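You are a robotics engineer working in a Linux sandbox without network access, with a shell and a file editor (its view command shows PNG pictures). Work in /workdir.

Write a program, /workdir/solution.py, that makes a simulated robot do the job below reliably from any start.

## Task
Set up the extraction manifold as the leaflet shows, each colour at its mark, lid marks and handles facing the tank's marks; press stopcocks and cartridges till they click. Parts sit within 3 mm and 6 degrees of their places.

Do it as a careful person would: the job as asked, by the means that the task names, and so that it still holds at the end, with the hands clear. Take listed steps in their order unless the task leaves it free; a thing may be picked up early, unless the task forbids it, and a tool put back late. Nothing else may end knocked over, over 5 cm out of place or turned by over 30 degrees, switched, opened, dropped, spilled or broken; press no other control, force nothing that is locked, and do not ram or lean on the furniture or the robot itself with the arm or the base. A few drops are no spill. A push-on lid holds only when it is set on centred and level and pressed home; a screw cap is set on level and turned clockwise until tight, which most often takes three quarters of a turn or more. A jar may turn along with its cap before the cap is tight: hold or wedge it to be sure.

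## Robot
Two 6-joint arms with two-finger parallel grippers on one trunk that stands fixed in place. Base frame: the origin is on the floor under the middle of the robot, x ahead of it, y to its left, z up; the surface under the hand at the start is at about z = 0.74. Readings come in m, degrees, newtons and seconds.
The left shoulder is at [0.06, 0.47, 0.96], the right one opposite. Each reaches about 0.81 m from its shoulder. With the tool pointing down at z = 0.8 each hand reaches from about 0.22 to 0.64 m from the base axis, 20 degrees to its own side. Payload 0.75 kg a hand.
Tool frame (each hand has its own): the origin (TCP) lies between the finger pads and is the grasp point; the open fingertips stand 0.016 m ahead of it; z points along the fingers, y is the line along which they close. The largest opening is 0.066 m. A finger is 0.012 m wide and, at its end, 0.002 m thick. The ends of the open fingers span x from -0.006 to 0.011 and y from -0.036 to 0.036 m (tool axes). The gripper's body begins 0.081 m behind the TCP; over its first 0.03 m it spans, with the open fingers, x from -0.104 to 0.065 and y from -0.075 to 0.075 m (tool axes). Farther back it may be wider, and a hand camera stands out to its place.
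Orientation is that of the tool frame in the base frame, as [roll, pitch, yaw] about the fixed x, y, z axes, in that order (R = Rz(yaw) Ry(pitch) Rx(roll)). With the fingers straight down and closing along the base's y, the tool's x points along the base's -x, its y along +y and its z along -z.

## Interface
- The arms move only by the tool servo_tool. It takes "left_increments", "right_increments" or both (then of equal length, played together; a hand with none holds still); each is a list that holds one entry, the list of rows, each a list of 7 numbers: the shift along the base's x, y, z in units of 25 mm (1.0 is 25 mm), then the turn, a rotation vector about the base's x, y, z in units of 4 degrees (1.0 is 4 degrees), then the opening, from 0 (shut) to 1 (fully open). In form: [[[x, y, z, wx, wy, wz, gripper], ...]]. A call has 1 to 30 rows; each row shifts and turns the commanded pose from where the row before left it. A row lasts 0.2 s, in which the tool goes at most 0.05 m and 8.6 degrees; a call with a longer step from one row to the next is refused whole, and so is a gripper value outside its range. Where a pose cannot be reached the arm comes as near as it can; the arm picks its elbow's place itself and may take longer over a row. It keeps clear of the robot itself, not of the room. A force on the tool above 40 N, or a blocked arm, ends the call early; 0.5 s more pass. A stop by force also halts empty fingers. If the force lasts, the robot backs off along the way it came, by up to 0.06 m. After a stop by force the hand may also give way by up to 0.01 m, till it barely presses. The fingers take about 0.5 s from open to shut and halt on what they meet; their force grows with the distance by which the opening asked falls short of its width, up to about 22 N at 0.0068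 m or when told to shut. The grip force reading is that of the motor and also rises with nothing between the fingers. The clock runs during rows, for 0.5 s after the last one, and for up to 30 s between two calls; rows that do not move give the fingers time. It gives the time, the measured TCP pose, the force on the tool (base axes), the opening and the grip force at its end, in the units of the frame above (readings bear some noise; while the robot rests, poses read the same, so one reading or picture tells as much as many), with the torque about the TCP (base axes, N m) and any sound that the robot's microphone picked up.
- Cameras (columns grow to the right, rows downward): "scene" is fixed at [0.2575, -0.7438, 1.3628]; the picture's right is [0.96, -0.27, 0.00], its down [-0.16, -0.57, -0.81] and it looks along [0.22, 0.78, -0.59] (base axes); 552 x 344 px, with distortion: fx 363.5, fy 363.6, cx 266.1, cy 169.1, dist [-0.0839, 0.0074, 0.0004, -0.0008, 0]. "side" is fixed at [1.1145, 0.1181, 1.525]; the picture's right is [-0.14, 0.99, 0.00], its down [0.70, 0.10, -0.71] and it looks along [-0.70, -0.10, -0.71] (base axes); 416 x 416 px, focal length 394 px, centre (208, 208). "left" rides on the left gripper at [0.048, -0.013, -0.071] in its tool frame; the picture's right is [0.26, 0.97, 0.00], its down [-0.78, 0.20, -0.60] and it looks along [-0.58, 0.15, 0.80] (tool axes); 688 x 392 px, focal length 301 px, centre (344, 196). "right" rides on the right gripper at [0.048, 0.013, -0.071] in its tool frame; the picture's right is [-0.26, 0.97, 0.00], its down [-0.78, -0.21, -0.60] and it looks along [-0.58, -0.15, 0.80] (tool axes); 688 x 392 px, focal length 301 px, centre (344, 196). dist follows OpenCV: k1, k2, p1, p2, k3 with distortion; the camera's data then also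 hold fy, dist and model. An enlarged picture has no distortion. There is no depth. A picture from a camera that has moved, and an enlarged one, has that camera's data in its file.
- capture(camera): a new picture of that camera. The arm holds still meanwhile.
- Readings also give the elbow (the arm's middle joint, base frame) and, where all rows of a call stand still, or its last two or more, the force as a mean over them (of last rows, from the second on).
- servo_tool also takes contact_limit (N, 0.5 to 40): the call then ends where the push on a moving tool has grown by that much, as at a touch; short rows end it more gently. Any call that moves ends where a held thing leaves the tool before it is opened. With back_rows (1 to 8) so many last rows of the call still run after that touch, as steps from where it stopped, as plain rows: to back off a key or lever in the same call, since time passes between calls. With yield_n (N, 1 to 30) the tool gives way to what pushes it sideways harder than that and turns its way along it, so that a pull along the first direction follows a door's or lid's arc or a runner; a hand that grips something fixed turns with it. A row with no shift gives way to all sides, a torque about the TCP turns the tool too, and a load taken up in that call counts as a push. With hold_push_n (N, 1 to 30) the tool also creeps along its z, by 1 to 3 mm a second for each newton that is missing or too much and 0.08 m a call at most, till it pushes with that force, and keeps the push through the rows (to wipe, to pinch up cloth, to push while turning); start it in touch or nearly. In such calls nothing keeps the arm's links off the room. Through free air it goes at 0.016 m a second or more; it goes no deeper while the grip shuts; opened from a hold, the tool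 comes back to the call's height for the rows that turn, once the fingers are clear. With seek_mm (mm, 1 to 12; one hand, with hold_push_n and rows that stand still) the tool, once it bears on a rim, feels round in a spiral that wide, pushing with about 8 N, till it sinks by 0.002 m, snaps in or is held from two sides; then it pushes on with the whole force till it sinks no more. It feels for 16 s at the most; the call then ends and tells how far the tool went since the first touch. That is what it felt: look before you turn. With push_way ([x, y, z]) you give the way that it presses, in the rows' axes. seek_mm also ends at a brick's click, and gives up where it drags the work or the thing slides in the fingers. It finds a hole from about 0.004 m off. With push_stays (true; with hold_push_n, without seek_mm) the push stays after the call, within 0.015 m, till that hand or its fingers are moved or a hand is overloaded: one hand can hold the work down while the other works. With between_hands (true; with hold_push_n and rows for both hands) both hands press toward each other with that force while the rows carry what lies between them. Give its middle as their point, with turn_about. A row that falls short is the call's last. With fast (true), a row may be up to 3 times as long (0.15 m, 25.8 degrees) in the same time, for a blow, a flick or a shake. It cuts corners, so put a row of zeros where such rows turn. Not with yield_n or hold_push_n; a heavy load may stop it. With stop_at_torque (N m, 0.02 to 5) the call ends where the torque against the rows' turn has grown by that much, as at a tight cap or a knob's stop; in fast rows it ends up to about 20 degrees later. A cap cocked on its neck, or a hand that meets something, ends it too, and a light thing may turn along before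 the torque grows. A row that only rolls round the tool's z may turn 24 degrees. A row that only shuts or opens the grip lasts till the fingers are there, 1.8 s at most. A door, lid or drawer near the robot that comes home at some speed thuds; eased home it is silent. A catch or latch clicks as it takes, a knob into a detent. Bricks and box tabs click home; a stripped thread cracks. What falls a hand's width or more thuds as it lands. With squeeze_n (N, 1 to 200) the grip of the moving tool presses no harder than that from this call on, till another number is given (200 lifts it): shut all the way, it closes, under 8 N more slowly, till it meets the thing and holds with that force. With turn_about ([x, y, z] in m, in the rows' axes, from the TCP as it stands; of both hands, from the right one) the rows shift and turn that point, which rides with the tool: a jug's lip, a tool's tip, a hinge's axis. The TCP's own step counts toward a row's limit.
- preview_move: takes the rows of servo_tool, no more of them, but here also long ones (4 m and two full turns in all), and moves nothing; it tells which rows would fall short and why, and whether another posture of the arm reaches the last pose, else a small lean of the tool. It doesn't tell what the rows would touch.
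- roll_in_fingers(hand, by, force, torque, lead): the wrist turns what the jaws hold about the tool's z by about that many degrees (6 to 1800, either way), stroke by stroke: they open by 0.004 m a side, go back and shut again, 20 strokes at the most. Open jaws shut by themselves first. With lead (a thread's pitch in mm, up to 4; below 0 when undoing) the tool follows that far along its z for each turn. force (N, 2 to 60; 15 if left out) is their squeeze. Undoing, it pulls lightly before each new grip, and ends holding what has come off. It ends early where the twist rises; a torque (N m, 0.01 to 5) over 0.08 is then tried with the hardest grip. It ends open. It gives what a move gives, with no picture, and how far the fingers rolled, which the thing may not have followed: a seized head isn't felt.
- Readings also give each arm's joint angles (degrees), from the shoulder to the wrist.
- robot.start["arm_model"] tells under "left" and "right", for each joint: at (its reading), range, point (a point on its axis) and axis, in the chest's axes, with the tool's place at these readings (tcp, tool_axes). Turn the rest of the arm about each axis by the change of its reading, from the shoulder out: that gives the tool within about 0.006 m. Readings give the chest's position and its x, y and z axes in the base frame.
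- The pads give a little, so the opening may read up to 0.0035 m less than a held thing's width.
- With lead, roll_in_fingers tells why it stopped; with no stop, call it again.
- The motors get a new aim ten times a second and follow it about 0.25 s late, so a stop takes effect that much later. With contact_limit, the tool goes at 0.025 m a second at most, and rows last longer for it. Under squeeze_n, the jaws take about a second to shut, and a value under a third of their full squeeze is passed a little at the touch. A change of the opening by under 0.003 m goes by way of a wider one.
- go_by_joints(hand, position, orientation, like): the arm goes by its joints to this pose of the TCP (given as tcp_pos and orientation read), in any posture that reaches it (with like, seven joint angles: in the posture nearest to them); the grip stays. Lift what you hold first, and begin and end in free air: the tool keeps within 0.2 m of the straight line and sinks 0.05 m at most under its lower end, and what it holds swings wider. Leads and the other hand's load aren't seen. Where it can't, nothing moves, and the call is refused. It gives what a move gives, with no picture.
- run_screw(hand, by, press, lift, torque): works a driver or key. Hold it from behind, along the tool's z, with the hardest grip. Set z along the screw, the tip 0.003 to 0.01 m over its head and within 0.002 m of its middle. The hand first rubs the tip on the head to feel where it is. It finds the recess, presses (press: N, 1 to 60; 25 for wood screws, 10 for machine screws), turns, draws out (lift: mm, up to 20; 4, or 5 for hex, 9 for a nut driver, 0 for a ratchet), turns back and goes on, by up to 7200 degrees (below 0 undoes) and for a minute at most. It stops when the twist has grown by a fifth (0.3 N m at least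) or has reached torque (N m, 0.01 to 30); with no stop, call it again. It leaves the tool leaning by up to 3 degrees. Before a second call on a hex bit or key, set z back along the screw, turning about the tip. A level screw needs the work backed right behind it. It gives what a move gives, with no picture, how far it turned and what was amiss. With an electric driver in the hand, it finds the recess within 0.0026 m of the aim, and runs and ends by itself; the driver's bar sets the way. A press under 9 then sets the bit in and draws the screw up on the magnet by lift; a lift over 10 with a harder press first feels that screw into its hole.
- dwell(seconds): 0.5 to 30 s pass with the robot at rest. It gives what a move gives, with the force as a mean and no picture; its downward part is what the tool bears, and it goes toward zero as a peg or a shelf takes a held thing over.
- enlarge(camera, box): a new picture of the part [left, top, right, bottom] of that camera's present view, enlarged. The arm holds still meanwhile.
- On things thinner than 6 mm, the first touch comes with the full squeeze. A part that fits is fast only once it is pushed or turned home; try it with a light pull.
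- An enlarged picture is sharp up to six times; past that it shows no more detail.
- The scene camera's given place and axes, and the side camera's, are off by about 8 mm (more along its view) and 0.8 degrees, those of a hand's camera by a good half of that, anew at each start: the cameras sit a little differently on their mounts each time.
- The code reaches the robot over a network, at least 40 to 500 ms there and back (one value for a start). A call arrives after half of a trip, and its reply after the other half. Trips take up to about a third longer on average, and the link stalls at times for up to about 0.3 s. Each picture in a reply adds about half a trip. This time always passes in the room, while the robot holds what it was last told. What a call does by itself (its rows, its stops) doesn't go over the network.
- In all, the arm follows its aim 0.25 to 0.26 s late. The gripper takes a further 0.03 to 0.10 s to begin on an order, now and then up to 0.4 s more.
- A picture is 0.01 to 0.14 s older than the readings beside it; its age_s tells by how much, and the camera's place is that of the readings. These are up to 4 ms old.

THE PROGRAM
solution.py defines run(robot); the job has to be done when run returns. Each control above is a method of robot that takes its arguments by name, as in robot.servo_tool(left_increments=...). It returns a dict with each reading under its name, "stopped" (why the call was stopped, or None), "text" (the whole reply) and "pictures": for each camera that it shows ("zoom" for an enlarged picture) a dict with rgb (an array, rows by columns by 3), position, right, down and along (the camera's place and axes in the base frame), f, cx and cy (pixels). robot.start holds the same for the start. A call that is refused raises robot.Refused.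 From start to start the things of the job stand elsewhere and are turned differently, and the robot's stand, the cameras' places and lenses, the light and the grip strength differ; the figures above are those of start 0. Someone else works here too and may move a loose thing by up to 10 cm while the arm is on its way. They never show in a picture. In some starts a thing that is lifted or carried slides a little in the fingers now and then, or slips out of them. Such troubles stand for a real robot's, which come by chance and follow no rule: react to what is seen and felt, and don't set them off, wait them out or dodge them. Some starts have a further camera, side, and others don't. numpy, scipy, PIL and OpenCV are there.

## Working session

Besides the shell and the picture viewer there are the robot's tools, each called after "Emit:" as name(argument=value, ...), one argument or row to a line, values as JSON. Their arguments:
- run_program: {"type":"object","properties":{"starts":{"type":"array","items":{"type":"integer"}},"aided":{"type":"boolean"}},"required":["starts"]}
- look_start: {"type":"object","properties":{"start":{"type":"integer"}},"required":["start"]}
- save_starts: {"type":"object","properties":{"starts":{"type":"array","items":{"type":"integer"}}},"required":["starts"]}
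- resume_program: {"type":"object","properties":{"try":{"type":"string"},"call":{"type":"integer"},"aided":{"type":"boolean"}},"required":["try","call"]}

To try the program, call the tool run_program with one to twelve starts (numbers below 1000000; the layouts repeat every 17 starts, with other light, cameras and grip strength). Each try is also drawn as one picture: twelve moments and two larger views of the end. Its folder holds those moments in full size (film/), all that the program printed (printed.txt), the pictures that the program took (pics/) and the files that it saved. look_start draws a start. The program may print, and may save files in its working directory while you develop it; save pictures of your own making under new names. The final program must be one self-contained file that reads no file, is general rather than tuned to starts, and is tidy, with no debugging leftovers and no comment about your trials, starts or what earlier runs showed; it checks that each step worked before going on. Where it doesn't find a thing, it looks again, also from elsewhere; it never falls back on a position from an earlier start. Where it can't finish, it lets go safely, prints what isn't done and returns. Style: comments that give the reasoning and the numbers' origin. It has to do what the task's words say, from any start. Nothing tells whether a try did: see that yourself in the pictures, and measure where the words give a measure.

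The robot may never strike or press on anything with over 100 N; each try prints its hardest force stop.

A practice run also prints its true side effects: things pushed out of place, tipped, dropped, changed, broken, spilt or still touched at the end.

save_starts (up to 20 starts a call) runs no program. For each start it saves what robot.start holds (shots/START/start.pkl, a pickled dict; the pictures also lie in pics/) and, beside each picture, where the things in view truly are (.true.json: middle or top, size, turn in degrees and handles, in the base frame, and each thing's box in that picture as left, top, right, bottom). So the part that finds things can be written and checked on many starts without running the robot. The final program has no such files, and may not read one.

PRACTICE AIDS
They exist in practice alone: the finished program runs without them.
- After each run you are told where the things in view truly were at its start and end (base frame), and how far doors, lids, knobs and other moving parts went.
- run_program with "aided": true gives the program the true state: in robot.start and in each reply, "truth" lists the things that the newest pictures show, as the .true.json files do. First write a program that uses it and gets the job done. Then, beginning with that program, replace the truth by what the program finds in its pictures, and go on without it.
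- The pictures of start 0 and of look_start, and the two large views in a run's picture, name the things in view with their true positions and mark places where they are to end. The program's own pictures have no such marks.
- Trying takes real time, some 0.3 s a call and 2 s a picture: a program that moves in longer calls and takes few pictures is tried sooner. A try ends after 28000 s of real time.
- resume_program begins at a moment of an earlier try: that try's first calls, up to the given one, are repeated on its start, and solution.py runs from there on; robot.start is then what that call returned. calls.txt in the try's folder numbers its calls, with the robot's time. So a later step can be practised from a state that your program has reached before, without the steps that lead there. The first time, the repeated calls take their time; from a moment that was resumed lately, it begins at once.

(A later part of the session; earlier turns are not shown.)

```bash
cd /workdir; cat src/j_parts.py src/k_steps.py
```

```text
# ------------------------------------------------------------------------------------------
# The parts: where each belongs, how it may lie about, and how it may be held.
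# ------------------------------------------------------------------------------------------

class Part(Thing):
    """A thing to be set into its base. Heights are counted up from its seat there, in mm as given."""
    light = False   # may go from hand to hand
    round = False   # any turn about its axis will do
    plugs = False   # is pressed till it clicks
    spare = 5 * MM  # how far the open fingers stand off it
    lift = 40 * MM  # raises it clear of where it was
    spins = (0,)    # the turns (degrees) in which it sits right
    drops = (0,)    # heights from which it may be let slide down, where the fingers cannot follow

    def __init__(self, name, shape, grasps, base=None, seat=(0, 0), catches=(0,), hover=45, **more):
        """catches: the heights at which some edge of it must pass a rim; hover: where it is clear of all."""
        super().__init__(name, shape, **more)
        self.base, self.catches, self.hover = base, np.array(catches) * MM, hover * MM
        spins = np.arange(AROUND) * 360 / AROUND if self.round else self.spins
        drop, spin = [v.ravel() for v in np.meshgrid(self.drops, spins, indexing="ij")]
        self.seat = shift(seat[0] * MM, 0, seat[1] * MM)
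        self.seats = shift(z=drop * MM) @ self.seat @ turn(2, spin * DEG)
        self.seat_costs = (drop / 14) ** 2
        self.foot = shape.corners[shape.corners[:, 2] < 1 * MM]
        room = np.zeros(len(grasps.costs))
        for width in np.unique(grasps.widths):
            some = grasps.widths == width
            points = carry(grasps.poses[some], Hand.at(width + 3 * MM).points[::2])
            room[some] = Cell.room(points, 0, [(shape, np.eye(4))], bench=False, most=1 * MM)
        self.grasps = grasps.plus(np.where(room < 0.5 * MM, np.inf, 0))  # only the pads may touch it

    def opening(self, width):
        return min(width + 2 * self.spare, WIDE_OPEN)

    def seating(self, grasps):
        """What it costs to seat it with these grasps, apart from reach and room."""
        return strain(angle_between(grasps[..., :3, 2], -UP) / DEG, 0, 110)


class Tank(Part):
    lift = 0.0

    def __init__(self):
        shape, grasps = tank_shape(), round_grasps(0, TANK_RIM - 12, 60, range(0, 70, 10), around=(0, 180))
        super().__init__("tank", shape, grasps, plate=shape.solids[0], flat=True)


class Rack(Part):
    spare, lift, spins, drops = 2.5 * MM, 100 * MM, (0, 180), (0, 6, 12, 18, 25)

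    def __init__(self, tank):
        # By one post, closing along the rack: held across, it would swing down between the pads.
        grasps = [round_grasps(x, POST_TOP - 8, 12, range(0, 70, 10), abs(skew) / 60, around=(90 + skew, 270 + skew))
                  for x in span(2 * POST_X) for skew in range(-20, 30, 10)]
        shape, rim = rack_shape(), TANK_RIM - TANK_FLOOR
        super().__init__("rack", shape, sum(grasps[1:], grasps[0]), tank, (0, TANK_FLOOR), (rim, rim - 15, rim - 47),
                         rim + 25, plate=shape.solids[2])


class Lid(Part):
    lift = 70 * MM

    def __init__(self, tank):
        shape, grasps = lid_shape(), round_grasps(0, LID_TOP - 3, 60, range(0, 70, 10), around=(0, 180))
        for x in (-20, 20):
            grasps += round_grasps(x, PORT_TOP - 3, 11.5, range(0, 70, 10), 1.0, deep=1)
        super().__init__("lid", shape, grasps, tank, (0, TANK_RIM - LID_UNDERSIDE), (19,), plate=shape.solids[0])


class SmallPart(Part):
    light = True
    lying = ()  # the tilts and rolls (degrees) in which it comes to rest, and in how many headings to try each

    def __init__(self, kind, colour, shape, grasps, base, height, catches, hover=45):
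        super().__init__(f"{COLOURS[colour]} {kind}", shape, grasps, base, (SEATS[colour], height), catches, hover)
        self.colour = colour
        self.tint = [solid for solid in shape.solids if solid.paint == colour][-1].corners.mean(0)
        rests = [turn(2, 2 * np.pi * k / count) @ turn(0, tilt * DEG) @ turn(2, roll * DEG)
                 for tilt, roll, count in self.lying for k in range(count)]
        self.rests = [shift(z=-carry(rest, shape.corners)[:, 2].min()) @ rest for rest in rests]


class Tube(SmallPart):
    round, spare, lift, drops = True, 3.5 * MM, 90 * MM, (0, 6, 12, 18, 25, 32)
    lying = (0, 0, 1), (90, 0, 18)

    def __init__(self, colour, rack):
        grasps = round_grasps(0, 75, 16, range(0, 100, 10)) + round_grasps(0, 50, 16, range(45, 130, 15))
        super().__init__("tube", colour, tube_shape(colour), grasps, rack, RACK_FLOOR,
                         (RACK_DECK - RACK_FLOOR, 18 - RACK_FLOOR), hover=115)


class Stopcock(SmallPart):
    plugs = True
    lying = (124, 0, 18), (41, 0, 18), (90, 90, 18), (90, -90, 18), (90, 180, 12), (180, 0, 12), (0, 0, 12)

    def __init__(self, colour, lid):
        grasps = round_grasps(0, 26, 12, range(0, 130, 15)) + round_grasps(0, 11, 13, range(60, 190, 15))
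        super().__init__("stopcock", colour, stopcock_shape(colour), grasps, lid, PORT_TOP - PLUG, (PLUG,))


class Cartridge(SmallPart):
    round = plugs = True
    lying = (88, 0, 48), (0, 0, 1), (180, 0, 1)

    def __init__(self, colour, lid):
        grasps = round_grasps(0, 22, 16, range(45, 140, 15)) + round_grasps(0, 52, 16, range(45, 140, 15), 0.5)
        super().__init__("cartridge", colour, cartridge_shape(colour), grasps, lid,
                         PORT_TOP + STOPCOCK_TOP - 2 * PLUG, (PLUG,))


# ------------------------------------------------------------------------------------------
# Taking, passing on and letting go.
# ------------------------------------------------------------------------------------------

EMPTY = 4 * MM  # shut fingers that read less than this hold none of the parts


def held_prior(arm):
    """How well a held part's pose is known: the pads centre it, but it may slide and swing between them."""
    frame = np.kron(np.eye(2), arm.hand[:3, :3])
    return frame @ np.diag(np.r_[np.array([3, 1, 3]) * MM, np.array([4, 10, 4]) * DEG] ** -2.0) @ frame.T


class Handler:
    def __init__(self, cell, finder):
        self.cell, self.finder = cell, finder

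    def sight(self, arm, part):
        """A close look at the part; tells whether it lay about as thought."""
        cell, before = self.cell, part.pose
        view = cell.view(arm, part.corners, 15 * MM)
        fit = cell.fit(view, part, 15 * MM, belief(6, 6, 6, 6) if cell.holder(part) else None)
        if part.light and not cell.holder(part) and fit.merit < 0.72:
            tint = carry(part.pose, part.tint)
            other = self.finder.try_rests(view, part, view.project(tint)[0], part.corners[:, 2].min())
            fit = other if other.merit > max(SPOTTED, fit.merit + 0.08) else fit
        if fit.support < 0.55 or fit.merit < 0.4:
            if not cell.holder(part):
                cell.lose(part)
            raise Trouble(f"the {part.name} is not where it was thought to be")
        cell.place(part, fit.pose)
        distance, angle = apart(before @ shift(*part.shape.middle), part.pose @ shift(*part.shape.middle))
        return distance < 9 * MM and angle < 10 * DEG

    def sight_load(self, arm):
        """See how the part sits in the fingers; tells whether the picture bears that out."""
        cell, part = self.cell, arm.load
        if arm.gap < EMPTY:
            raise Trouble(f"the {part.name} has slipped out")
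        view = cell.view(arm, part.corners, 12 * MM)
        fit = cell.fit(view, part, 7 * MM, held_prior(arm))
        if fit.support < 0.7:
            held = arm.in_hand
            for swing in (15, -15, 30, -30, 50, -50):
                cell.place(part, arm.hand @ turn(1, swing * DEG) @ held)
                other = cell.fit(view, part, 10 * MM, held_prior(arm))
                fit = other if other.merit > FOUND and other.evidence > fit.evidence + 3 else fit
            cell.place(part, arm.hand @ held)
        if fit.merit > 0.4:
            cell.place(part, fit.pose)
        return fit.merit > 0.4 or fit.count < 25

    def close_on(self, arm, part, grasp):
        """Grip the part; does not, and says so, if a close look shows that the grasp needs planning anew."""
        pose, width = grasp.poses[0], grasp.widths[0]
        arm.opening = part.opening(width)
        self.cell.go(arm, arm.joints_for(part.pose @ pose @ shift(z=-APPROACH)))
        if not self.sight(arm, part):
            return False
        target = part.pose @ pose
        arm.settle(target @ shift(z=-16 * MM), 1.5 * MM, loose=target[:3, 2])
        arm.glide(target, 8 * MM)
        arm.settle(target, 1.2 * MM, tries=3)
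        arm.grip(0)
        if arm.gap < max(EMPTY, width / 2):
            raise Trouble(f"the fingers missed the {part.name}")
        off_centre = (inverse(arm.hand) @ target)[1, 3]
        arm.load, arm.in_hand = part, shift(y=-off_centre) @ inverse(arm.hand) @ part.pose
        return True

    def pick(self, arm, part, grasp):
        other = self.cell.other(arm)
        self.cell.park(other)
        self.finder.scan(other)
        if part.lost or not self.close_on(arm, part, grasp):
            return False
        arm.glide(shift(z=part.lift) @ arm.hand)
        return True

    def hand_over(self, part, plan):
        cell, giver, taker = self.cell, plan.arm, self.cell.other(plan.arm)
        offer = giver.joints_for(plan.site @ plan.grasp.poses[0])
        if cell.room_along(giver, offer[None])[0] < 0.9 * ROOMY:
            cell.park(taker)
        cell.go(giver, offer)
        if not self.close_on(taker, part, plan.next_grasp):
            return False
        self.let_go(giver)
        self.withdraw(giver)
        cell.park(giver)
        return True

    def lay_down(self, arm, site):
        part, hand = arm.load, site @ inverse(arm.in_hand)
        self.cell.park(self.cell.other(arm))
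        self.cell.go(arm, arm.joints_for(shift(z=part.lift) @ hand))
        arm.settle(shift(z=12 * MM) @ hand, 2 * MM)
        arm.glide(hand, 6 * MM, free=False)
        self.let_go(arm)
        self.withdraw(arm)
        self.sight(arm, part)

    @staticmethod
    def let_go(arm):
        part, arm.load = arm.load, None
        arm.grip(part.opening(arm.gap + 1 * MM))

    def withdraw(self, arm):
        """Back out by the roomiest of the straight ways between backward and upward."""
        ways = []
        for share, length in itertools.product(np.linspace(0, 1, 5), (APPROACH, APPROACH / 2)):
            way = unit(share * UP - (1 - share) * arm.hand[:3, 2] + 1e-3)
            with contextlib.suppress(Trouble):
                path = arm.straight_path(shift(*way * length) @ arm.hand, 9 * MM)
                room = self.cell.room_along(arm, path)
                ways.append((3 * room.min() + room.mean() + 0.1 * length, path))
        if ways:
            arm.follow(max(ways, key=lambda way: way[0])[1])

    def get_clear(self):
        """After trouble: note what has been lost from the fingers, and back both hands into the open."""
        cell = self.cell
        for arm in sorted(cell.arms, key=lambda arm: bool(arm.load)):
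            arm.grip(0 if arm.load else min(arm.gap + 10 * MM * (arm.opening == 0), WIDE_OPEN))
            if arm.load and arm.gap < EMPTY:
                cell.lose(arm.load)
                arm.load.pose, arm.load = None, None
                arm.grip(10 * MM)
            for _ in range(3):
                if cell.room_along(arm, arm.joints[None])[0] < ROOMY / 2:
                    self.withdraw(arm)


# ------------------------------------------------------------------------------------------
# Setting a part into its seat. The holes leave about a millimetre, and the arm lands no better
# than that. So both cameras watch, and a part that lands on a rim is lifted and set down again:
# rubbing it in would drag the tank along.
# ------------------------------------------------------------------------------------------

class Fitter:
    def __init__(self, handler, planner, arm):
        self.cell, self.handler, self.planner = handler.cell, handler, planner
        self.arm, self.watcher, self.part = arm, handler.cell.other(arm), arm.load
        seat = planner.seat_for(arm, self.part)[0]
        self.drop = seat[2, 3] - self.part.seat[2, 3]
        self.seat = shift(z=-self.drop) @ seat

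    def at(self, height):
        return self.part.base.pose @ shift(z=height) @ self.seat

    def hand_at(self, height):
        return self.at(height) @ inverse(self.arm.in_hand)

    def offsets(self):
        """How far each point of the part's foot is from its place when seated."""
        return carry(self.part.pose, self.part.foot) - carry(self.at(0), self.part.foot)

    def take_places(self):
        """The watcher goes first and makes sure of the base; then the part is brought over it."""
        cell, arm, part = self.cell, self.arm, self.part
        hover, rim, bottom = [arm.joints_for(self.hand_at(h)) for h in (part.hover, part.catches[0], self.drop)]
        self.watcher.opening = WIDE_OPEN
        cell.park(self.watcher)
        self.handler.finder.scan(self.watcher)
        if part.base.lost:
            raise Trouble("the tank is not where it was")
        cell.go(arm, arm.joints_for(self.hand_at(part.hover)))
        with arm.supposing(rim):
            vantages = self.planner.vantage(self.watcher, part)
        for joints in vantages[:12]:
            with self.watcher.supposing(joints):
                room = cell.room(carry(arm.linkage.hand(np.array([hover, bottom])), Hand.at(arm.gap).points), 7 * MM,
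                                 cell.obstacles(cell.known(), self.watcher), bench=False)
            with contextlib.suppress(Trouble):
                if room.min() > ROOMY / 2:
                    return cell.go(self.watcher, joints)

    def measure(self, reach=6 * MM):
        """Find the part and what it goes into in both cameras, and from that where the one is from the other."""
        cell, arm, part = self.cell, self.arm, self.part
        guides = [part.base] + [t for t in cell.stopcocks if t.seated and part.plugs and t.colour == part.colour]
        zone = np.r_[part.corners, carry(self.at(0), part.shape.corners)]
        zone = zone if part.light else np.r_[zone, carry(part.base.pose, part.base.plate.corners)]
        views = [cell.view(looker, zone, reach + 14 * MM) for looker in (arm, self.watcher)]
        origin = part.pose[:3, 3]
        prior = held_prior(arm) if arm.load else belief(4, 6, 4, 4)

        def moved(step):
            return nudged(shift(*origin), step) @ shift(*-origin)

        # Unknown are the steps, about the part's foot, of the part, its base and the watcher's picture of both.
        for slack in (reach, 2 * MM):
            information, pull, seen = block_diag(prior, belief(10, 3, 0.3, 3), belief(5, 4, 0.4, 0.6)), np.zeros(18), []
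            for view, thing in itertools.product(views, [part] + guides):
                watched = view.arm is not arm
                loose = belief(5, 5, 6, 8) if thing is part else belief(8, 4, 0.6, 3)
                fit = cell.fit(view, thing, slack * (1 + 0.5 * watched), prior if thing is part and not watched else loose)
                if fit.support > 0.52 and fit.merit > 0.38:
                    rates = np.c_[np.eye(6, 3), twists(np.eye(3), origin, fit.pose[:3, 3])]
                    rates = np.hstack([rates * (thing is part), rates * (thing is not part), rates * watched])
                    weighted = rates.T @ fit.trust(0.15 * MM)
                    information += weighted @ rates
                    pull += weighted @ step_between(thing.pose, fit.pose)
                    seen.append(thing)
            steps = np.linalg.solve(information, pull).reshape(3, 6)
            cell.place(part, moved(steps[0]) @ part.pose)
            cell.place(part.base, moved(steps[1]) @ part.base.pose)
            views[1].pose = moved(-steps[2]) @ views[1].pose
        if not any(guide in seen for guide in guides):
            cell.lose(part.base)
            raise Trouble(f"the {part.base.name} is not where it was")
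        return part in seen

    def poise(self, height, tolerance):
        self.arm.settle(self.hand_at(height), tolerance, carry(self.arm.in_hand, self.part.foot), UP, tries=6)

    def enter(self, catch, first):
        """Bring the part's edge past the rim that it meets at this height."""
        arm, part = self.arm, self.part
        depth = max(catch - 7 * MM, self.drop - 1 * MM)
        aside = np.zeros(2)
        for peck in range(12):
            if peck or first:
                if peck % 3 == 0:
                    self.poise(catch + 4 * MM, 1.5 * MM)
                    self.measure()
                    aside *= 0.5
                self.poise(catch + 3 * MM, 0.8 * MM)
            arm.glide(shift(*aside) @ self.hand_at(depth), 5 * MM, free=False)
            if not part.light:  # a long part swings in the fingers, so the hand does not feel its end catch
                self.measure()
            if self.offsets()[:, 2].max() < (catch + depth) / 2 + 0.5 * MM or self.clicked():
                return
            aside = np.clip(aside - 0.5 * self.offsets()[:, :2].mean(0), -2 * MM, 2 * MM)
        raise Trouble(f"the {part.name} does not go in")

    def clicked(self):
        """Whether as many clicks stand as there are plugs in, with this one."""
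        return self.part.plugs and self.cell.clicks > sum(part.plugs for part in self.cell.manifold())

    def press(self):
        """Press harder and harder till it clicks, and open while still bearing down: the least pull undoes it."""
        arm, part = self.arm, self.part
        for _ in range(3):
            for force in (2, 4, 7, 11, 16):
                arm.bear_down(force, part.pose[:3, 3])
                if self.clicked():
                    break
            else:
                raise Trouble(f"the {part.name} does not click")
            arm.bear_down(2.5, part.pose[:3, 3])
            self.handler.let_go(arm)
            if self.clicked():
                return
            arm.glide(self.hand_at(0), free=False)
            arm.grip(0)
            arm.load = part
        raise Trouble(f"the {part.name} does not stay clicked")

    def fit_in(self):
        cell, arm, part = self.cell, self.arm, self.part
        self.take_places()
        if not self.measure(15 * MM):
            raise Trouble(f"the {part.name} has shifted in the fingers")
        for catch in part.catches[part.catches > self.drop + 3 * MM]:
            self.enter(catch, catch == part.catches[0])
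        if part.plugs:
            self.press()
        else:
            arm.glide(self.hand_at(self.drop - 1 * MM), 5 * MM, free=False)
            self.handler.let_go(arm)
        cell.place(part, self.at(0))
        self.handler.withdraw(arm)
        if not self.measure(8 * MM):
            cell.lose(part)
            raise Trouble(f"the {part.name} is not in its place")
        offsets = np.abs(self.offsets())
        if offsets[:, 2].max() > 3 * MM or offsets[:, :2].max() > 4.5 * MM:
            raise Trouble(f"the {part.name} does not sit right")
        # The rack's holes are counted from the tank's first mark, whichever way round it went in.
        part.pose = (self.at(0) if part.light else part.pose) @ inverse(self.seat) @ part.seat
        part.seated = True


# ------------------------------------------------------------------------------------------
# The job.
# ------------------------------------------------------------------------------------------

class Job:
    def __init__(self, robot):
        self.cell = Cell(robot)
        self.finder, self.planner = Finder(self.cell), Planner(self.cell)
        self.handler = Handler(self.cell, self.finder)

    def advance(self, part):
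        """Take the part one move nearer to its seat."""
        cell, handler = self.cell, self.handler
        self.finder.search([part, part.base])
        if part.lost or part.base.lost:
            raise Trouble(f"the {(part if part.lost else part.base).name} is nowhere to be seen")
        plan = self.planner.plan(part)
        if not plan < Plan():
            raise Trouble(f"there is no way to take the {part.name} to its place")
        if plan.arm.load is not part:
            gripped = handler.pick(plan.arm, part, plan.grasp)
        elif plan.next_grasp:
            gripped = handler.hand_over(part, plan)
        elif plan.site is not None:
            gripped = handler.lay_down(plan.arm, plan.site)
        else:
            gripped = Fitter(handler, self.planner, plan.arm).fit_in()
        if gripped and not handler.sight_load(cell.holder(part)):
            self.put_aside(part)

    def put_aside(self, part):
        plan = self.planner.stopover(part)
        if not plan < Plan():
            raise Trouble(f"there is no room to lay the {part.name} down")
        self.handler.lay_down(plan.arm, plan.site)

    def install(self, part):
        troubles = 0
        for _ in range(16):
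            try:
                self.advance(part)
            except Trouble as trouble:
                print(f"{part.name}: {trouble}")
                troubles += 1
                self.recover(part, give_up=troubles % 3 == 0)
            if part.seated or troubles == 6:
                break
        if not part.seated:
            self.recover(part, give_up=True)

    def recover(self, part, give_up):
        for _ in range(3):
            with contextlib.suppress(Trouble):
                self.handler.get_clear()
                arm = self.cell.holder(part)
                if arm and (not self.handler.sight_load(arm) or give_up):
                    self.put_aside(part)
                return

    def run(self):
        cell = self.cell
        self.finder.survey()
        for step in ([cell.rack], cell.tubes, [cell.lid], cell.stopcocks, cell.cartridges):
            for part in step * 2:
                if not part.seated:
                    self.install(part)
            if not all(part.seated for part in step):
                break
        for arm in cell.arms:
            cell.park(arm)
```

```bash
cd /workdir; cat src/i_plan.py; cat dev/aid3.py dev/dbg.py
```

```text
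# ------------------------------------------------------------------------------------------
# Choosing grasps. A part must be taken as it lies and set down upright, far from the shoulders,
# so one grasp seldom serves for both. Then it goes from hand to hand, once or twice.
# ------------------------------------------------------------------------------------------

APPROACH = 45 * MM  # the straight last stretch toward a grasp
EASY_ROOM = 5 * MM  # about twice what the hand misses its aim by
HANDOVER_COST, STOPOVER_COST = 1.5, 2.5
AROUND = 24         # grasps round an axis, 15 degrees apart


def strain(value, easy, impossible):
    """A cost: none while the value is easy, up to 1 at the impossible, and infinite beyond."""
    share = np.nan_to_num((easy - value) / (easy - impossible), nan=2)
    return np.where(share > 1, np.inf, np.maximum(share, 0) ** 2)


def reach(arm, hands):
    """Cost of passing through a few hand poses, given along the stack's last axis."""
    q = np.nan_to_num(arm.linkage.posture(hands), nan=np.pi)
    margin = np.minimum(q - JOINT_RANGE[0], JOINT_RANGE[1] - q).min(-1)
    # A nearly straight elbow or wrist needs large joint moves for small corrections.
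    cost = (strain(margin / DEG, 19, 4) + strain(q[..., 2] / DEG, 50, 26)
            + 0.08 * (q[..., 3] ** 2 + 0.5 * q[..., 5] ** 2))
    return cost.max(-1) + strain(np.ptp(q, axis=-2).max(-1) / DEG, 30, 70)


class Grasps:
    """Hand poses in a part's frame, each with the width gripped and a cost."""

    def __init__(self, poses, widths, costs):
        self.poses = poses.reshape(-1, 4, 4)
        self.widths, self.costs = [np.broadcast_to(v, poses.shape[:-2]).ravel() for v in (widths, costs)]

    def __add__(self, other):
        return Grasps(*[np.concatenate(pair) for pair in zip(vars(self).values(), vars(other).values())])

    def __getitem__(self, index):
        return Grasps(self.poses[index], self.widths[index], self.costs[index])

    def plus(self, costs):
        return Grasps(self.poses, self.widths, self.costs + costs)

    def cheapest(self, count):
        order = np.argsort(self.costs, kind="stable")[:count]
        return self[order[np.isfinite(self.costs[order])]]


def round_grasps(x, height, width, leans, cost=0.0, deep=4, around=np.arange(AROUND) * 360 / AROUND):
    """Grasps across an upright cylinder (mm). Lean 0 comes from above, 90 from the side; the hand's
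    camera may be on either side, and the fingertips reach deep beyond the axis."""
    lean, flip, side = np.meshgrid(leans, [0, 180], around, indexing="ij")
    poses = (shift(x * MM, 0, height * MM) @ turn(2, side * DEG) @ turn(1, (180 - lean) * DEG)
             @ turn(2, flip * DEG) @ shift(z=deep * MM))
    return Grasps(poses, width * MM, cost(lean, flip) if callable(cost) else cost)


class Relay:
    """The ways to pass a part from grasps of one arm to grasps of the other. costs begins as a
    hopeful guess from reach alone; check() works one pair out in full."""
    TURNS = Rotation.random(500, random_state=0).as_matrix()

    def __init__(self, cell, part, giver, given, taken):
        self.cell, self.part, self.arms, self.sets = cell, part, (giver, cell.other(giver)), (given, taken)
        self.sites = shift(np.resize([0.36, 0.44], len(self.TURNS)), 0, 1.0 + part.shape.radius / 2)
        self.sites[:, :3, :3] = self.TURNS
        self.sites = self.sites @ shift(*-part.shape.middle)
        self.reaches = [reach(arm, (self.sites @ grasps.poses[:, None])[:, :, None]).astype(np.float32)
                        for arm, grasps in zip(self.arms, self.sets)]
        facing = angle_between(given.poses[:, None, :3, 2], taken.poses[:, :3, 2]) / DEG
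        along = np.abs(given.poses[:, None, :3, 3] - taken.poses[:, :3, 3]).max(-1)
        self.fixed = given.costs[:, None] + taken.costs + strain(facing, 110, 55) + strain(along, 12 * MM, 6 * MM)
        self.costs = self.fixed + [(row + self.reaches[1]).min(1) for row in self.reaches[0]]
        self.checked = {}

    def check(self, i, j):
        pair = self.sets[0][i], self.sets[1][j]
        between = inverse(pair[0].poses[0]) @ pair[1].poses[0]
        spare, backs = 2 * self.part.spare, shift(z=np.array([0, -0.2, -0.5]) * APPROACH)
        room = ROOMY
        for holder, mover, pose in ((pair[0], pair[1], between), (pair[1], pair[0], inverse(between))):
            still = [(Hand.at(holder.widths[0]).body, np.eye(4))]
            for gap, poses in ((mover.widths[0], pose[None]), (mover.widths[0] + spare, pose @ backs)):
                hand = Hand.at(gap)
                if room > 0:
                    room = min(room, self.cell.room(carry(poses, hand.points), hand.radii, still, bench=False).min())
        cost, site = self.fixed[i, j] + 2 * strain(room, EASY_ROOM, 1 * MM), None
        if np.isfinite(cost):
            sites = self.sites[np.argsort(self.reaches[0][i] + self.reaches[1][j])[:6]]
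            extra = np.zeros(len(sites))
            for arm, grasp in zip(self.arms, pair):
                hands, hand = (sites @ grasp.poses[0])[:, None] @ shift(z=[-APPROACH, 0]), Hand.at(WIDE_OPEN / 2)
                room = self.cell.room(carry(hands, hand.points[::5]), hand.radii[::5], self.cell.obstacles([self.part]))
                extra += reach(arm, hands) + strain(room.min(1), ROOMY, ROOMY / 2)
            cost, site = cost + extra.min(), sites[extra.argmin()]
        self.costs[i, j], self.checked[i, j] = cost, site


class Plan:
    """How a part gets to its seat: the first grasp and, unless that will do, the site to which the
    part is taken, for the other hand's grasp or else to be laid down there."""

    def __init__(self, cost=np.inf, arm=None, grasp=None, next_grasp=None, site=None):
        self.cost, self.arm, self.grasp, self.next_grasp, self.site = cost, arm, grasp, next_grasp, site

    def __lt__(self, other):
        return self.cost < other.cost


class Planner:
    def __init__(self, cell):
        self.cell = cell
        self.finishes = {}

    def crowding(self, part, hands, widths, costs):
        """The costs with what it adds that the opened hand comes near other things at these poses."""
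        obstacles, room = self.cell.obstacles([part]), np.where(np.isfinite(costs), ROOMY, 0)
        for width in np.unique(widths):
            hand = Hand.at(part.opening(width))
            # A thin sample of the hand's points comes first, as it rules out most poses.
            for k, stride in [(0, 15), (0, 1)] + [(k, 3) for k in range(1, hands.shape[1])]:
                left = np.flatnonzero((widths == width) & (room > 0))
                for some in np.array_split(left, len(left) // (60 * stride) + 1) if len(left) else ():
                    points = carry(hands[some, k], hand.points[::stride])
                    room[some] = np.minimum(room[some], Cell.room(points, hand.radii[::stride], obstacles, most=EASY_ROOM))
        return costs + 2 * strain(room, EASY_ROOM, 0.5 * MM)

    def picking(self, arm, part, grasps, pose):
        """Cost of taking the part with each grasp from this pose, or of laying it there."""
        at = pose @ grasps.poses
        way = at[:, None] @ shift(z=np.array([0, -0.4, -1]) * APPROACH)
        costs = reach(arm, np.concatenate([way, (shift(z=part.lift) @ at)[:, None]], 1))
        return self.crowding(part, way, grasps.widths, costs + np.where(np.isfinite(grasps.costs), 0, np.inf))

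    def placing(self, arm, part, at, widths):
        """Cost of seating the part with the hand ending at each of these poses in the frame of its base."""
        way = part.base.pose @ shift(z=np.array([0, 0.15, 0.4, 1]) * part.hover) @ at[:, None]
        return self.crowding(part, way[:, :3], np.broadcast_to(widths, len(at)), reach(arm, way))

    def finishing(self, arm, part):
        """Cost of seating the part with each of its grasps, in the best of its seats."""
        base, costs = self.finishes.get((arm, part), (None, None))
        if base is None or np.abs(base - part.base.pose).max() > 0.012:
            grasps = part.grasps
            costs, seating = np.full(len(grasps.costs), np.inf), part.seating(grasps.poses)
            stride = AROUND if part.round else 1
            for seat, penalty in zip(part.seats[::stride], part.seat_costs[::stride]):
                tried = np.flatnonzero(np.isfinite(seating + grasps.costs) & (costs > penalty))
                if len(tried):
                    found = self.placing(arm, part, seat @ grasps.poses[tried], grasps.widths[tried])
                    costs[tried] = np.minimum(costs[tried], found + penalty)
                if part.round:
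                    costs = np.repeat(costs.reshape(-1, AROUND).min(1), AROUND)
            self.finishes[arm, part] = base, costs = part.base.pose, costs + seating
        return costs

    def seat_for(self, arm, part):
        """The best seat for the part as the arm holds it, and its cost."""
        grasp = inverse(arm.in_hand)
        costs = self.placing(arm, part, part.seats @ grasp, arm.gap) + part.seat_costs + part.seating(grasp)
        return part.seats[costs.argmin()], costs.min()

    def relayed(self, part, arm, sets):
        """The best plan through these sets of grasps, held by the arm and the other one in turn."""
        if not all(len(grasps.costs) for grasps in sets):
            return Plan()
        relays = [Relay(self.cell, part, giver, given, taken)
                  for giver, given, taken in zip((arm, self.cell.other(arm)), sets, sets[1:])]
        best = Plan()
        for count in range(2500):
            totals = relays[0].costs.min(0) + (relays[1].costs.min(1) if len(relays) > 1 else 0)
            j = totals.argmin()
            if totals[j] + HANDOVER_COST * len(relays) >= best.cost or (count > 300 and best.arm):
                break
            pairs = [(relays[0].costs[:, j].argmin(), j)] + [(j, relay.costs[j].argmin()) for relay in relays[1:]]
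            for relay, pair in zip(relays, pairs):
                if pair not in relay.checked:
                    relay.check(*pair)
            cost = sum(relay.costs[pair] for relay, pair in zip(relays, pairs)) + HANDOVER_COST * len(relays)
            if cost < best.cost:
                best = Plan(cost - 1e-6, arm, sets[0][pairs[0][0]], sets[1][j], relays[0].checked[pairs[0]])
        return best

    def plan(self, part):
        cell, grasps, holder = self.cell, part.grasps, self.cell.holder(part)
        ends = {arm: grasps.plus(self.finishing(arm, part)) for arm in cell.arms}
        if holder:
            starts = self.holds(part)
            # A little keener on the grasp in hand than on a fresh one, so that it isn't passed to and fro.
            plans = [Plan(self.seat_for(holder, part)[1] - 1, holder, starts[holder])]
        else:
            pickings = {arm: self.picking(arm, part, grasps, part.pose) for arm in cell.arms}
            if part.round:  # all grasps round its axis lead on alike, so only the best of each ring counts
                for rings in (costs.reshape(-1, AROUND) for costs in pickings.values()):
                    rings[rings > rings.min(1, keepdims=True)] = np.inf
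            starts = {arm: grasps.plus(costs).cheapest(120) for arm, costs in pickings.items()}
            direct = {arm: ends[arm].plus(costs).cheapest(1) for arm, costs in pickings.items()}
            plans = [Plan()] + [Plan(best.costs[0], arm, best) for arm, best in direct.items() if len(best.costs)]
        for handovers, (arm, start) in itertools.product((1, 2), starts.items()):
            last = ends[cell.other(arm) if handovers == 1 else arm].cheapest(250)
            least = np.min(start.costs, initial=np.inf) + np.min(last.costs, initial=np.inf) + HANDOVER_COST * handovers
            if part.light and least + 0.7 * handovers < min(plans).cost:
                plans.append(self.relayed(part, arm, [start] + [self.middles(part)] * (handovers - 1) + [last]))
        finish = min(end.costs.min() for end in ends.values())
        if min(plans).cost > finish + STOPOVER_COST + 2 * HANDOVER_COST * part.light:
            plans.append(self.stopover(part, {arm: grasps.plus(finish + 1.5 * HANDOVER_COST) for arm in cell.arms}
                                       if part.light else ends))
        return min(plans)

    def middles(self, part):
        return part.grasps.plus(self.cell.random.uniform(0, 0.5, len(part.grasps.costs))).cheapest(150)

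    def pinches(self, arm, part, count=40000):
        """Rough grasps from any side, in which a small part may turn: good only for moving it aside."""
        random = self.cell.random
        hands = (turn(2, random.uniform(0, 360, count) * DEG) @ turn(0, random.normal(0, 16, count) * DEG)
                 @ turn(1, random.uniform(105, 255, count) * DEG))
        heights = part.shape.middle[2] * random.uniform(0.45, 1.7, count)
        hands[:, :3, 3] = carry(part.pose, np.outer(heights, UP)) + 3 * MM * hands[:, :3, 2]
        hands = hands[np.isfinite(reach(arm, hands[:, None]))][:4000]
        skin = carry(inverse(hands) @ part.pose, part.shape.skin)
        half = np.max(np.abs(skin[..., 1]) * (np.abs(skin[..., 0]) < 6 * MM) * (skin[..., 2] < 0), 1)
        widths = np.floor(half / (2 * MM)) * 4 * MM
        return Grasps(inverse(part.pose) @ hands, widths, 0.5 + 2 * strain(widths, 12 * MM, 57 * MM))

    def holds(self, part):
        """For each arm, the best ways to hold the part as it is now, whatever is to follow."""
        holder = self.cell.holder(part)
        if holder:
            return {holder: Grasps(inverse(holder.in_hand), holder.gap, 0.0)}
        sets = {arm: part.grasps + self.pinches(arm, part) if part.light else part.grasps for arm in self.cell.arms}
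        return {arm: grasps.plus(self.picking(arm, part, grasps, part.pose)).cheapest(40) for arm, grasps in sets.items()}

    def free_places(self, part):
        """Poses of the part just over the bench, clear of all else and among the things, so not near its edge."""
        cell, holder = self.cell, self.cell.holder(part)
        around = np.concatenate([thing.corners for thing in cell.known() if thing.flat])
        low, high = around.min(0), around.max(0)
        attitudes = [part.pose if part.light else np.eye(4)]
        attitudes += [turn(1, np.pi) @ holder.in_hand] if holder and part.light else []
        for k in range(8000):
            pose = turn(2, cell.random.uniform(0, 2 * np.pi)) @ attitudes[k % len(attitudes)]
            pose[:3, 3] = cell.random.uniform(low, high)
            pose[2, 3] += BENCH + 1.5 * MM - carry(pose, part.shape.corners)[:, 2].min()
            skin = carry(pose, part.shape.skin[::3])
            if ((skin > low) & (skin < high))[:, :2].all() and cell.room(skin, 0, cell.obstacles([part]), False) > 12 * MM:
                yield pose

    def stopover(self, part, onward=None):
        """The best plan to lay the part down elsewhere, from where it is to go on with one of the onward grasps."""
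        holds, plans = {arm: grasps for arm, grasps in self.holds(part).items() if len(grasps.costs)}, [Plan()]
        for site in itertools.islice(self.free_places(part), 150 * len(holds)):
            options = [(arm, grasps.plus(self.picking(arm, part, grasps, site))) for arm, grasps in holds.items()]
            plan = min(Plan(grasps.costs.min(), arm, grasps.cheapest(1), site=site) for arm, grasps in options)
            plan.cost += STOPOVER_COST
            if plan < min(plans):
                if onward:
                    plan.cost += min((grasps.costs + self.picking(arm, part, grasps, site)).min()
                                     for arm, grasps in onward.items())
                plans.append(plan)
            if len(plans) > 25 and min(plans) < Plan():
                break
        return min(plans)

    def vantage(self, arm, part, count=2000):
        """Joint angles from which the arm's camera shows the part on its base, crosswise to the other camera."""
        cell, other = self.cell, self.cell.other(arm)
        target = part.middle + (part.pose[:3, 3] - part.middle) / 2
        around, roll = cell.random.uniform(0, 2 * np.pi, (2, count))
        slant, far = cell.random.uniform(25, 75, count) * DEG, cell.random.uniform(0.17, 0.3, count) + part.shape.radius
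        # The target is put 18 degrees up in the picture, above the fingers.
        cameras = (shift(*target) @ turn(2, around) @ turn(1, np.pi - slant) @ turn(2, roll) @ shift(z=-far)
                   @ turn(0, -18 * DEG))
        hands = cameras @ inverse(arm.linkage.lens)
        joints = arm.linkage.posture(hands)
        parallel = unit(target - cameras[:, :3, 3]) @ unit(target - other.linkage.camera(other.joints)[:3, 3])
        costs = reach(arm, hands[:, None]) + 2 * parallel ** 2 + 0.3 * np.nan_to_num(np.abs(joints - arm.joints)).max(1)
        choices = []
        for k in np.argsort(costs)[:min(300, np.isfinite(costs).sum())]:
            if len(choices) < 50 and cell.room_along(arm, joints[k][None])[0] > 0.9 * ROOMY:
                with arm.supposing(joints[k]):
                    view = cell.view_of(arm, arm.wide)
                shown = [Outline(cell.screen(view, t), t.shape, t.pose).points for t in (part, part.base)]
                counts = [np.sum(np.linalg.norm(points - target, axis=1) < part.shape.radius + 0.04) for points in shown]
                choices.append((costs[k] - 2.5 * np.log(np.add(counts, 3)).sum(), k))
        return [joints[k] for _, k in sorted(choices)]


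def _wrap(cls, name, before=None, after=None):
    f = getattr(cls, name)
    def g(self, *a, **k):
        if before: note(*before(self, *a))
        t = time.process_time(); r = f(self, *a, **k)
        if after: note(*after(self, r, *a), *([f'cpu {time.process_time() - t:.0f}'] if time.process_time() - t > 2 else []))
        return r
    setattr(cls, name, g)
def _off(s): o = s.offsets() / MM; return f"off {o.mean(0)} zmax {o[:, 2].max():.1f} ang {step_between(s.at(0), s.part.pose)[3:] / DEG}"
_wrap(Planner, 'plan', after=lambda s, r, p: ('PLAN', p.name, r, '' if r.site is None else r.site[:3, 3] / MM))
_wrap(Planner, 'vantage', after=lambda s, r, *a: ('vantage', len(r)))
_wrap(Fitter, 'measure', after=lambda s, r, *a: ('MEASURE', r, _off(s), truly(s.part)))
_wrap(Fitter, 'clicked', after=lambda s, r: ('clicked', r, _off(s)))
_wrap(Fitter, 'enter', after=lambda s, r, c, *a: ('ENTERED', c / MM, _off(s)))
_wrap(Arm, 'bear_down', before=lambda s, f, p: ('bear', f))
_wrap(Job, 'install', after=lambda s, r, p: ('RESULT', p.name, p.seated, truly(p)))
_wrap(Job, 'recover', before=lambda s, *a: ('TROUBLE', sys.exc_info()[1]))
_wrap(Cell, 'lose', before=lambda s, t: ('LOSE', t.name, sys._getframe(2).f_code.co_name))
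_install = Job.install
def install_(self, part):
    c = self.cell
    pickle.dump(dict(arms=[(a.linkage.errors, a.linkage.lens, a.gains, a.aim, a.opening, a.clicks, a.mount, a.wide) for a in c.arms], things=[(t.pose, t.lost, t.seated) for t in c.large + c.small], truth=DBG['truth'], calls=DBG['calls']), open(f"state_{DBG['calls']}.pkl", 'wb'))
    note('INSTALL', part.name)
    if part.name == os.environ.get('STOP', globals().get('STOP')) or DBG['calls'] > globals().get('MAXCALLS', 2500): raise SystemExit
    _install(self, part)
Job.install = install_
_survey = Finder.survey
def survey_(self):
    c = self.cell
    if not globals().get('STATE'):
        _survey(self)
        for t in c.large + c.small: note('SURVEY', t.name, 'LOST' if t.lost else versus(t, t.pose))
        return
    d = pickle.load(open(STATE, 'rb')); DBG['truth'] = d['truth']; DBG['calls'] = d['calls']
    for a, (e, *rest) in zip(c.arms, d['arms']): a.linkage.set_errors(e); a.linkage.lens, a.gains, a.aim, a.opening, a.clicks, a.mount, a.wide = rest
    for t, s in zip(c.large + c.small, d['things']): t.pose, t.lost, t.seated = s
Finder.survey = survey_
def run(robot):
    global print
    _print = __import__("builtins").print
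    def print(*a, **k): _print(*a, **k) if k or sys._getframe(1).f_code.co_name == 'run' else None
    if globals().get('STATE') and 'left_joint angles' not in robot.start: robot.start.update({k: v for k, v in robot.dwell(seconds=0.5).items() if k != 'pictures'})
    robot = Spy(robot); t0 = time.time(); job = Job(robot); cell = job.cell
    try: job.run()
    except SystemExit: pass
    except Exception: note(traceback.format_exc()); print(traceback.format_exc()[-400:])
    print('seated', sum(t.seated for t in cell.known()), 'clicks', cell.clicks, DBG['calls'], DBG['pics'], round(time.time() - t0), round(time.process_time()), __import__("resource").getrusage(0).ru_maxrss // 1024)
# ---- development wrapper: logging only ----
import sys, os, pickle, time, traceback, re
cv2.setNumThreads(1)
np.set_printoptions(precision=1, suppress=True, linewidth=200)
U6 = np.array([MM] * 3 + [DEG] * 3)
START = int(os.getcwd().split('start')[-1].split('_')[0]) if '_start' in os.getcwd() else 0
DBG = dict(t=0, n=0, truth={}, calls=0, pics=0, cell=None)
LOG = open('log.txt', 'w') if '_start' in os.getcwd() else None
def _gs(g):
    G = g.poses[0]; return f"({G[0,3]*1e3:.0f},z{G[2,3]*1e3:.0f} l{angle_between(G[:3,2],-UP)/DEG:.0f}{'^' if G[2,0]>.01 else ''})"
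Plan.__repr__ = lambda p: f"{p.cost:.1f}" + (p.arm.side[0].upper() + _gs(p.grasp) + (_gs(p.next_grasp) if p.next_grasp else '') if p.arm else '')
def note(*a):
    print(f"{DBG['t']:.0f}s c{DBG['calls']}", *[f'{x:.1f}' if isinstance(x, float) else re.sub(r'\[ +', '[', re.sub(' +', ' ', str(x))) for x in a], file=LOG, flush=True)
def _key(n):
    w = n.split(); return ' '.join(w[-2:]) if 'board' in n else (w[0] + ' ' + w[-1] if w[0] in COLOURS.values() else w[-1])
def true_of(thing, fresh=False):
    t = DBG['truth'].get(thing.name)
    if t is None or (fresh and t['call'] != DBG['lastpic']): return None
    return shift(*t['centre']) @ turn(2, t['yaw'] * DEG) @ turn(0, t.get('tilt', 0) * DEG) @ shift(*-thing.shape.middle)
class Spy:
    def __init__(s, r):
        s.r = r; s.start = r.start; s.Refused = r.Refused; s.take(r.start, True)
    def take(s, r, pic):
        DBG['t'] = r.get('time', DBG['t'])
        if pic:
            DBG['lastpic'] = DBG['calls']
            for t in r.get('truth', []): DBG['truth'][_key(t['name'])] = dict(t, call=DBG['calls'])
    def __getattr__(s, n):
        def f(**k):
            r = getattr(s.r, n)(**k); DBG['calls'] += 1; DBG['pics'] += bool(r.get('pictures')); s.take(r, bool(r.get('pictures')))
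            odd = [l for l in r['text'].split('\n') if not re.match(r'(time|left|right|chest|stops so|stopped in)', l)] if not r.get('pictures') else []
            if odd or r['stopped']: note('TEXT', odd, r['stopped'])
            return r
        return f
def overlay(view, items, text):
    im = np.clip(view.image, 0, 255).astype(np.uint8)[:, :, ::-1].copy()
    if not hasattr(view, 'n'): DBG['n'] += 1; view.n = DBG['n']; view.drawn = {}; view.fits = []
    shape, pose, col = items[0]; view.drawn[shape] = Outline(view, shape, pose).pixels, text
    for (px, _), col in zip(view.drawn.values(), [(255, 0, 255), (255, 255, 0), (0, 128, 255)] * 9):
        for u in px: cv2.circle(im, tuple((u * 8).astype(int)), 10, col, -1, cv2.LINE_AA, 3)
    for c, w in (((0, 0, 0), 3), ((0, 255, 255), 1)): cv2.putText(im, f"{view.n} " + ', '.join(t for _, t in view.drawn.values()), (3, im.shape[0] - 6), 0, .7, c, w)
    cv2.imwrite(f"v{view.n:03d}.jpg", im)
    return f"v{view.n}"
def versus(thing, pose):
    T = true_of(thing)
    if T is None: return ''
    t = DBG['truth'][thing.name]
    return f"err {(carry(pose, thing.shape.middle) - t['centre']) / MM} tilt {angle_between(pose[:3, 2], UP) / DEG:.1f}/{t.get('tilt', 0)} yaw {heading(pose[:3, 0]) / DEG:.1f}/{t['yaw']}"
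def keep(cell, view, thing, **more):
    view.fits.append(dict(pose=view.pose, name=thing.name, before=thing.pose, things={t.name: t.pose for t in cell.known() if not t.lost}, **more))
    pickle.dump(dict(rgb=cv2.imencode('.png', view.rgb)[1] if len(view.fits) == 1 else view.png, f=view.focal, c=view.centre + .5, gains=view.gains, side=view.arm.side, fits=view.fits,
                     hands=[(x.gap, x.hand) for x in (view.arm, cell.other(view.arm))], truth=dict(DBG['truth']), **view.fits[-1]), open(f"v{view.n:03d}.pkl", 'wb'))
    if len(view.fits) == 1: view.png = pickle.load(open(f"v{view.n:03d}.pkl", 'rb'))['rgb']
_fit = Cell.fit
def fit_(self, view, thing, *a, **k):
    f = _fit(self, view, thing, *a, **k)
    if sys._getframe(1).f_code.co_name in ('calibrate_on', 'scan'): return f
    n = overlay(view, [(thing.shape, f.pose, (255, 0, 255))], f'{thing.name} {f.merit:.2f}')
    note(n, view.arm.side[0], thing.name, f'm{f.merit:.2f} n{f.count}', step_between(thing.pose, f.pose) / U6, versus(thing, f.pose))
    keep(self, view, thing, fit=f.pose, args=a, kw=k)
    return f
if LOG: Cell.fit = fit_
_rests = Finder.try_rests
def rests_(self, view, part, pixel, ground):
    f = _rests(view, part, pixel, ground)
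    if f.merit > .3:
        n = overlay(view, [(part.shape, f.pose, (255, 0, 255))], f'{part.name} {f.merit:.2f}'); keep(self.cell, view, part, fit=f.pose, pixel=pixel, ground=ground)
        note(n, 'rests', part.name, f'm{f.merit:.2f} n{f.count}', versus(part, f.pose))
    return f
if LOG: Finder.try_rests = rests_
_place = Cell.place
def place_(self, thing, pose):
    if thing.lost: note('FOUND', thing.name, versus(thing, pose))
    _place(self, thing, pose)
if LOG: Cell.place = place_
_cal = Finder.calibrate_on
def cal_(self, shots):
    pickle.dump(dict(shots=[(a.side, q, p) for a, q, p in shots], arms={a.side: (a.linkage.lens, a.gains, a.joints) for a in self.cell.arms}, truth=dict(DBG['truth'])), open('shots.pkl', 'wb'))
    t = time.process_time(); _cal(self, shots); note('calibrated', time.process_time() - t, [a.linkage.errors[:6] / DEG for a in self.cell.arms])
if LOG: Finder.calibrate_on = cal_
_settle = Arm.settle
def settle(self, hand, *a, **k):
    c = DBG['calls']; r = _settle(self, hand, *a, **k); note('settle', self.side, DBG['calls'] - c, step_between(hand, self.hand) / U6); return r
Arm.settle = settle
_grip = Arm.grip
def grip(self, o, *a, **k):
    h = self.hand; _grip(self, o, *a, **k); note('grip', self.side, o / MM, self.gap / MM, step_between(h, self.hand)[:3] / MM)
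Arm.grip = grip

def truly(part):
    P, B = true_of(part), true_of(part.base)
    if P is None or B is None: return ''
    if B[:3, 0] @ part.base.pose[:3, 0] < 0: B = B @ turn(2, np.pi)
    return f"truly {(carry(inverse(B @ part.seat), carry(P, part.shape.middle)) - part.shape.middle) / MM} tilt {DBG['truth'][part.name].get('tilt')} yaw {wrapped(heading(P[:3, 0]) - heading(B[:3, 0])) / DEG:.0f}"
_send = Arm.send
MOV = open('moves.pkl', 'wb') if LOG else None
_read = Arm.read
def read(self, r):
    _read(self, r); self.wrench = np.r_[r[self.side + "_wrist_force"], r[self.side + '_wrist_torque']]; self.squeeze = r[self.side + '_grasp_force']
Arm.read = read
def send(self, aims, **k):
    q0, a0 = self.joints, self.aim
    try: _send(self, aims, **k)
    finally: pickle.dump(dict(call=DBG['calls'], side=self.side, q0=q0, q=self.joints, a0=a0, aims=np.array(aims), w=self.wrench, load=self.load and self.load.name, gap=self.gap, sq=self.squeeze), MOV); MOV.flush()
Arm.send = send
```

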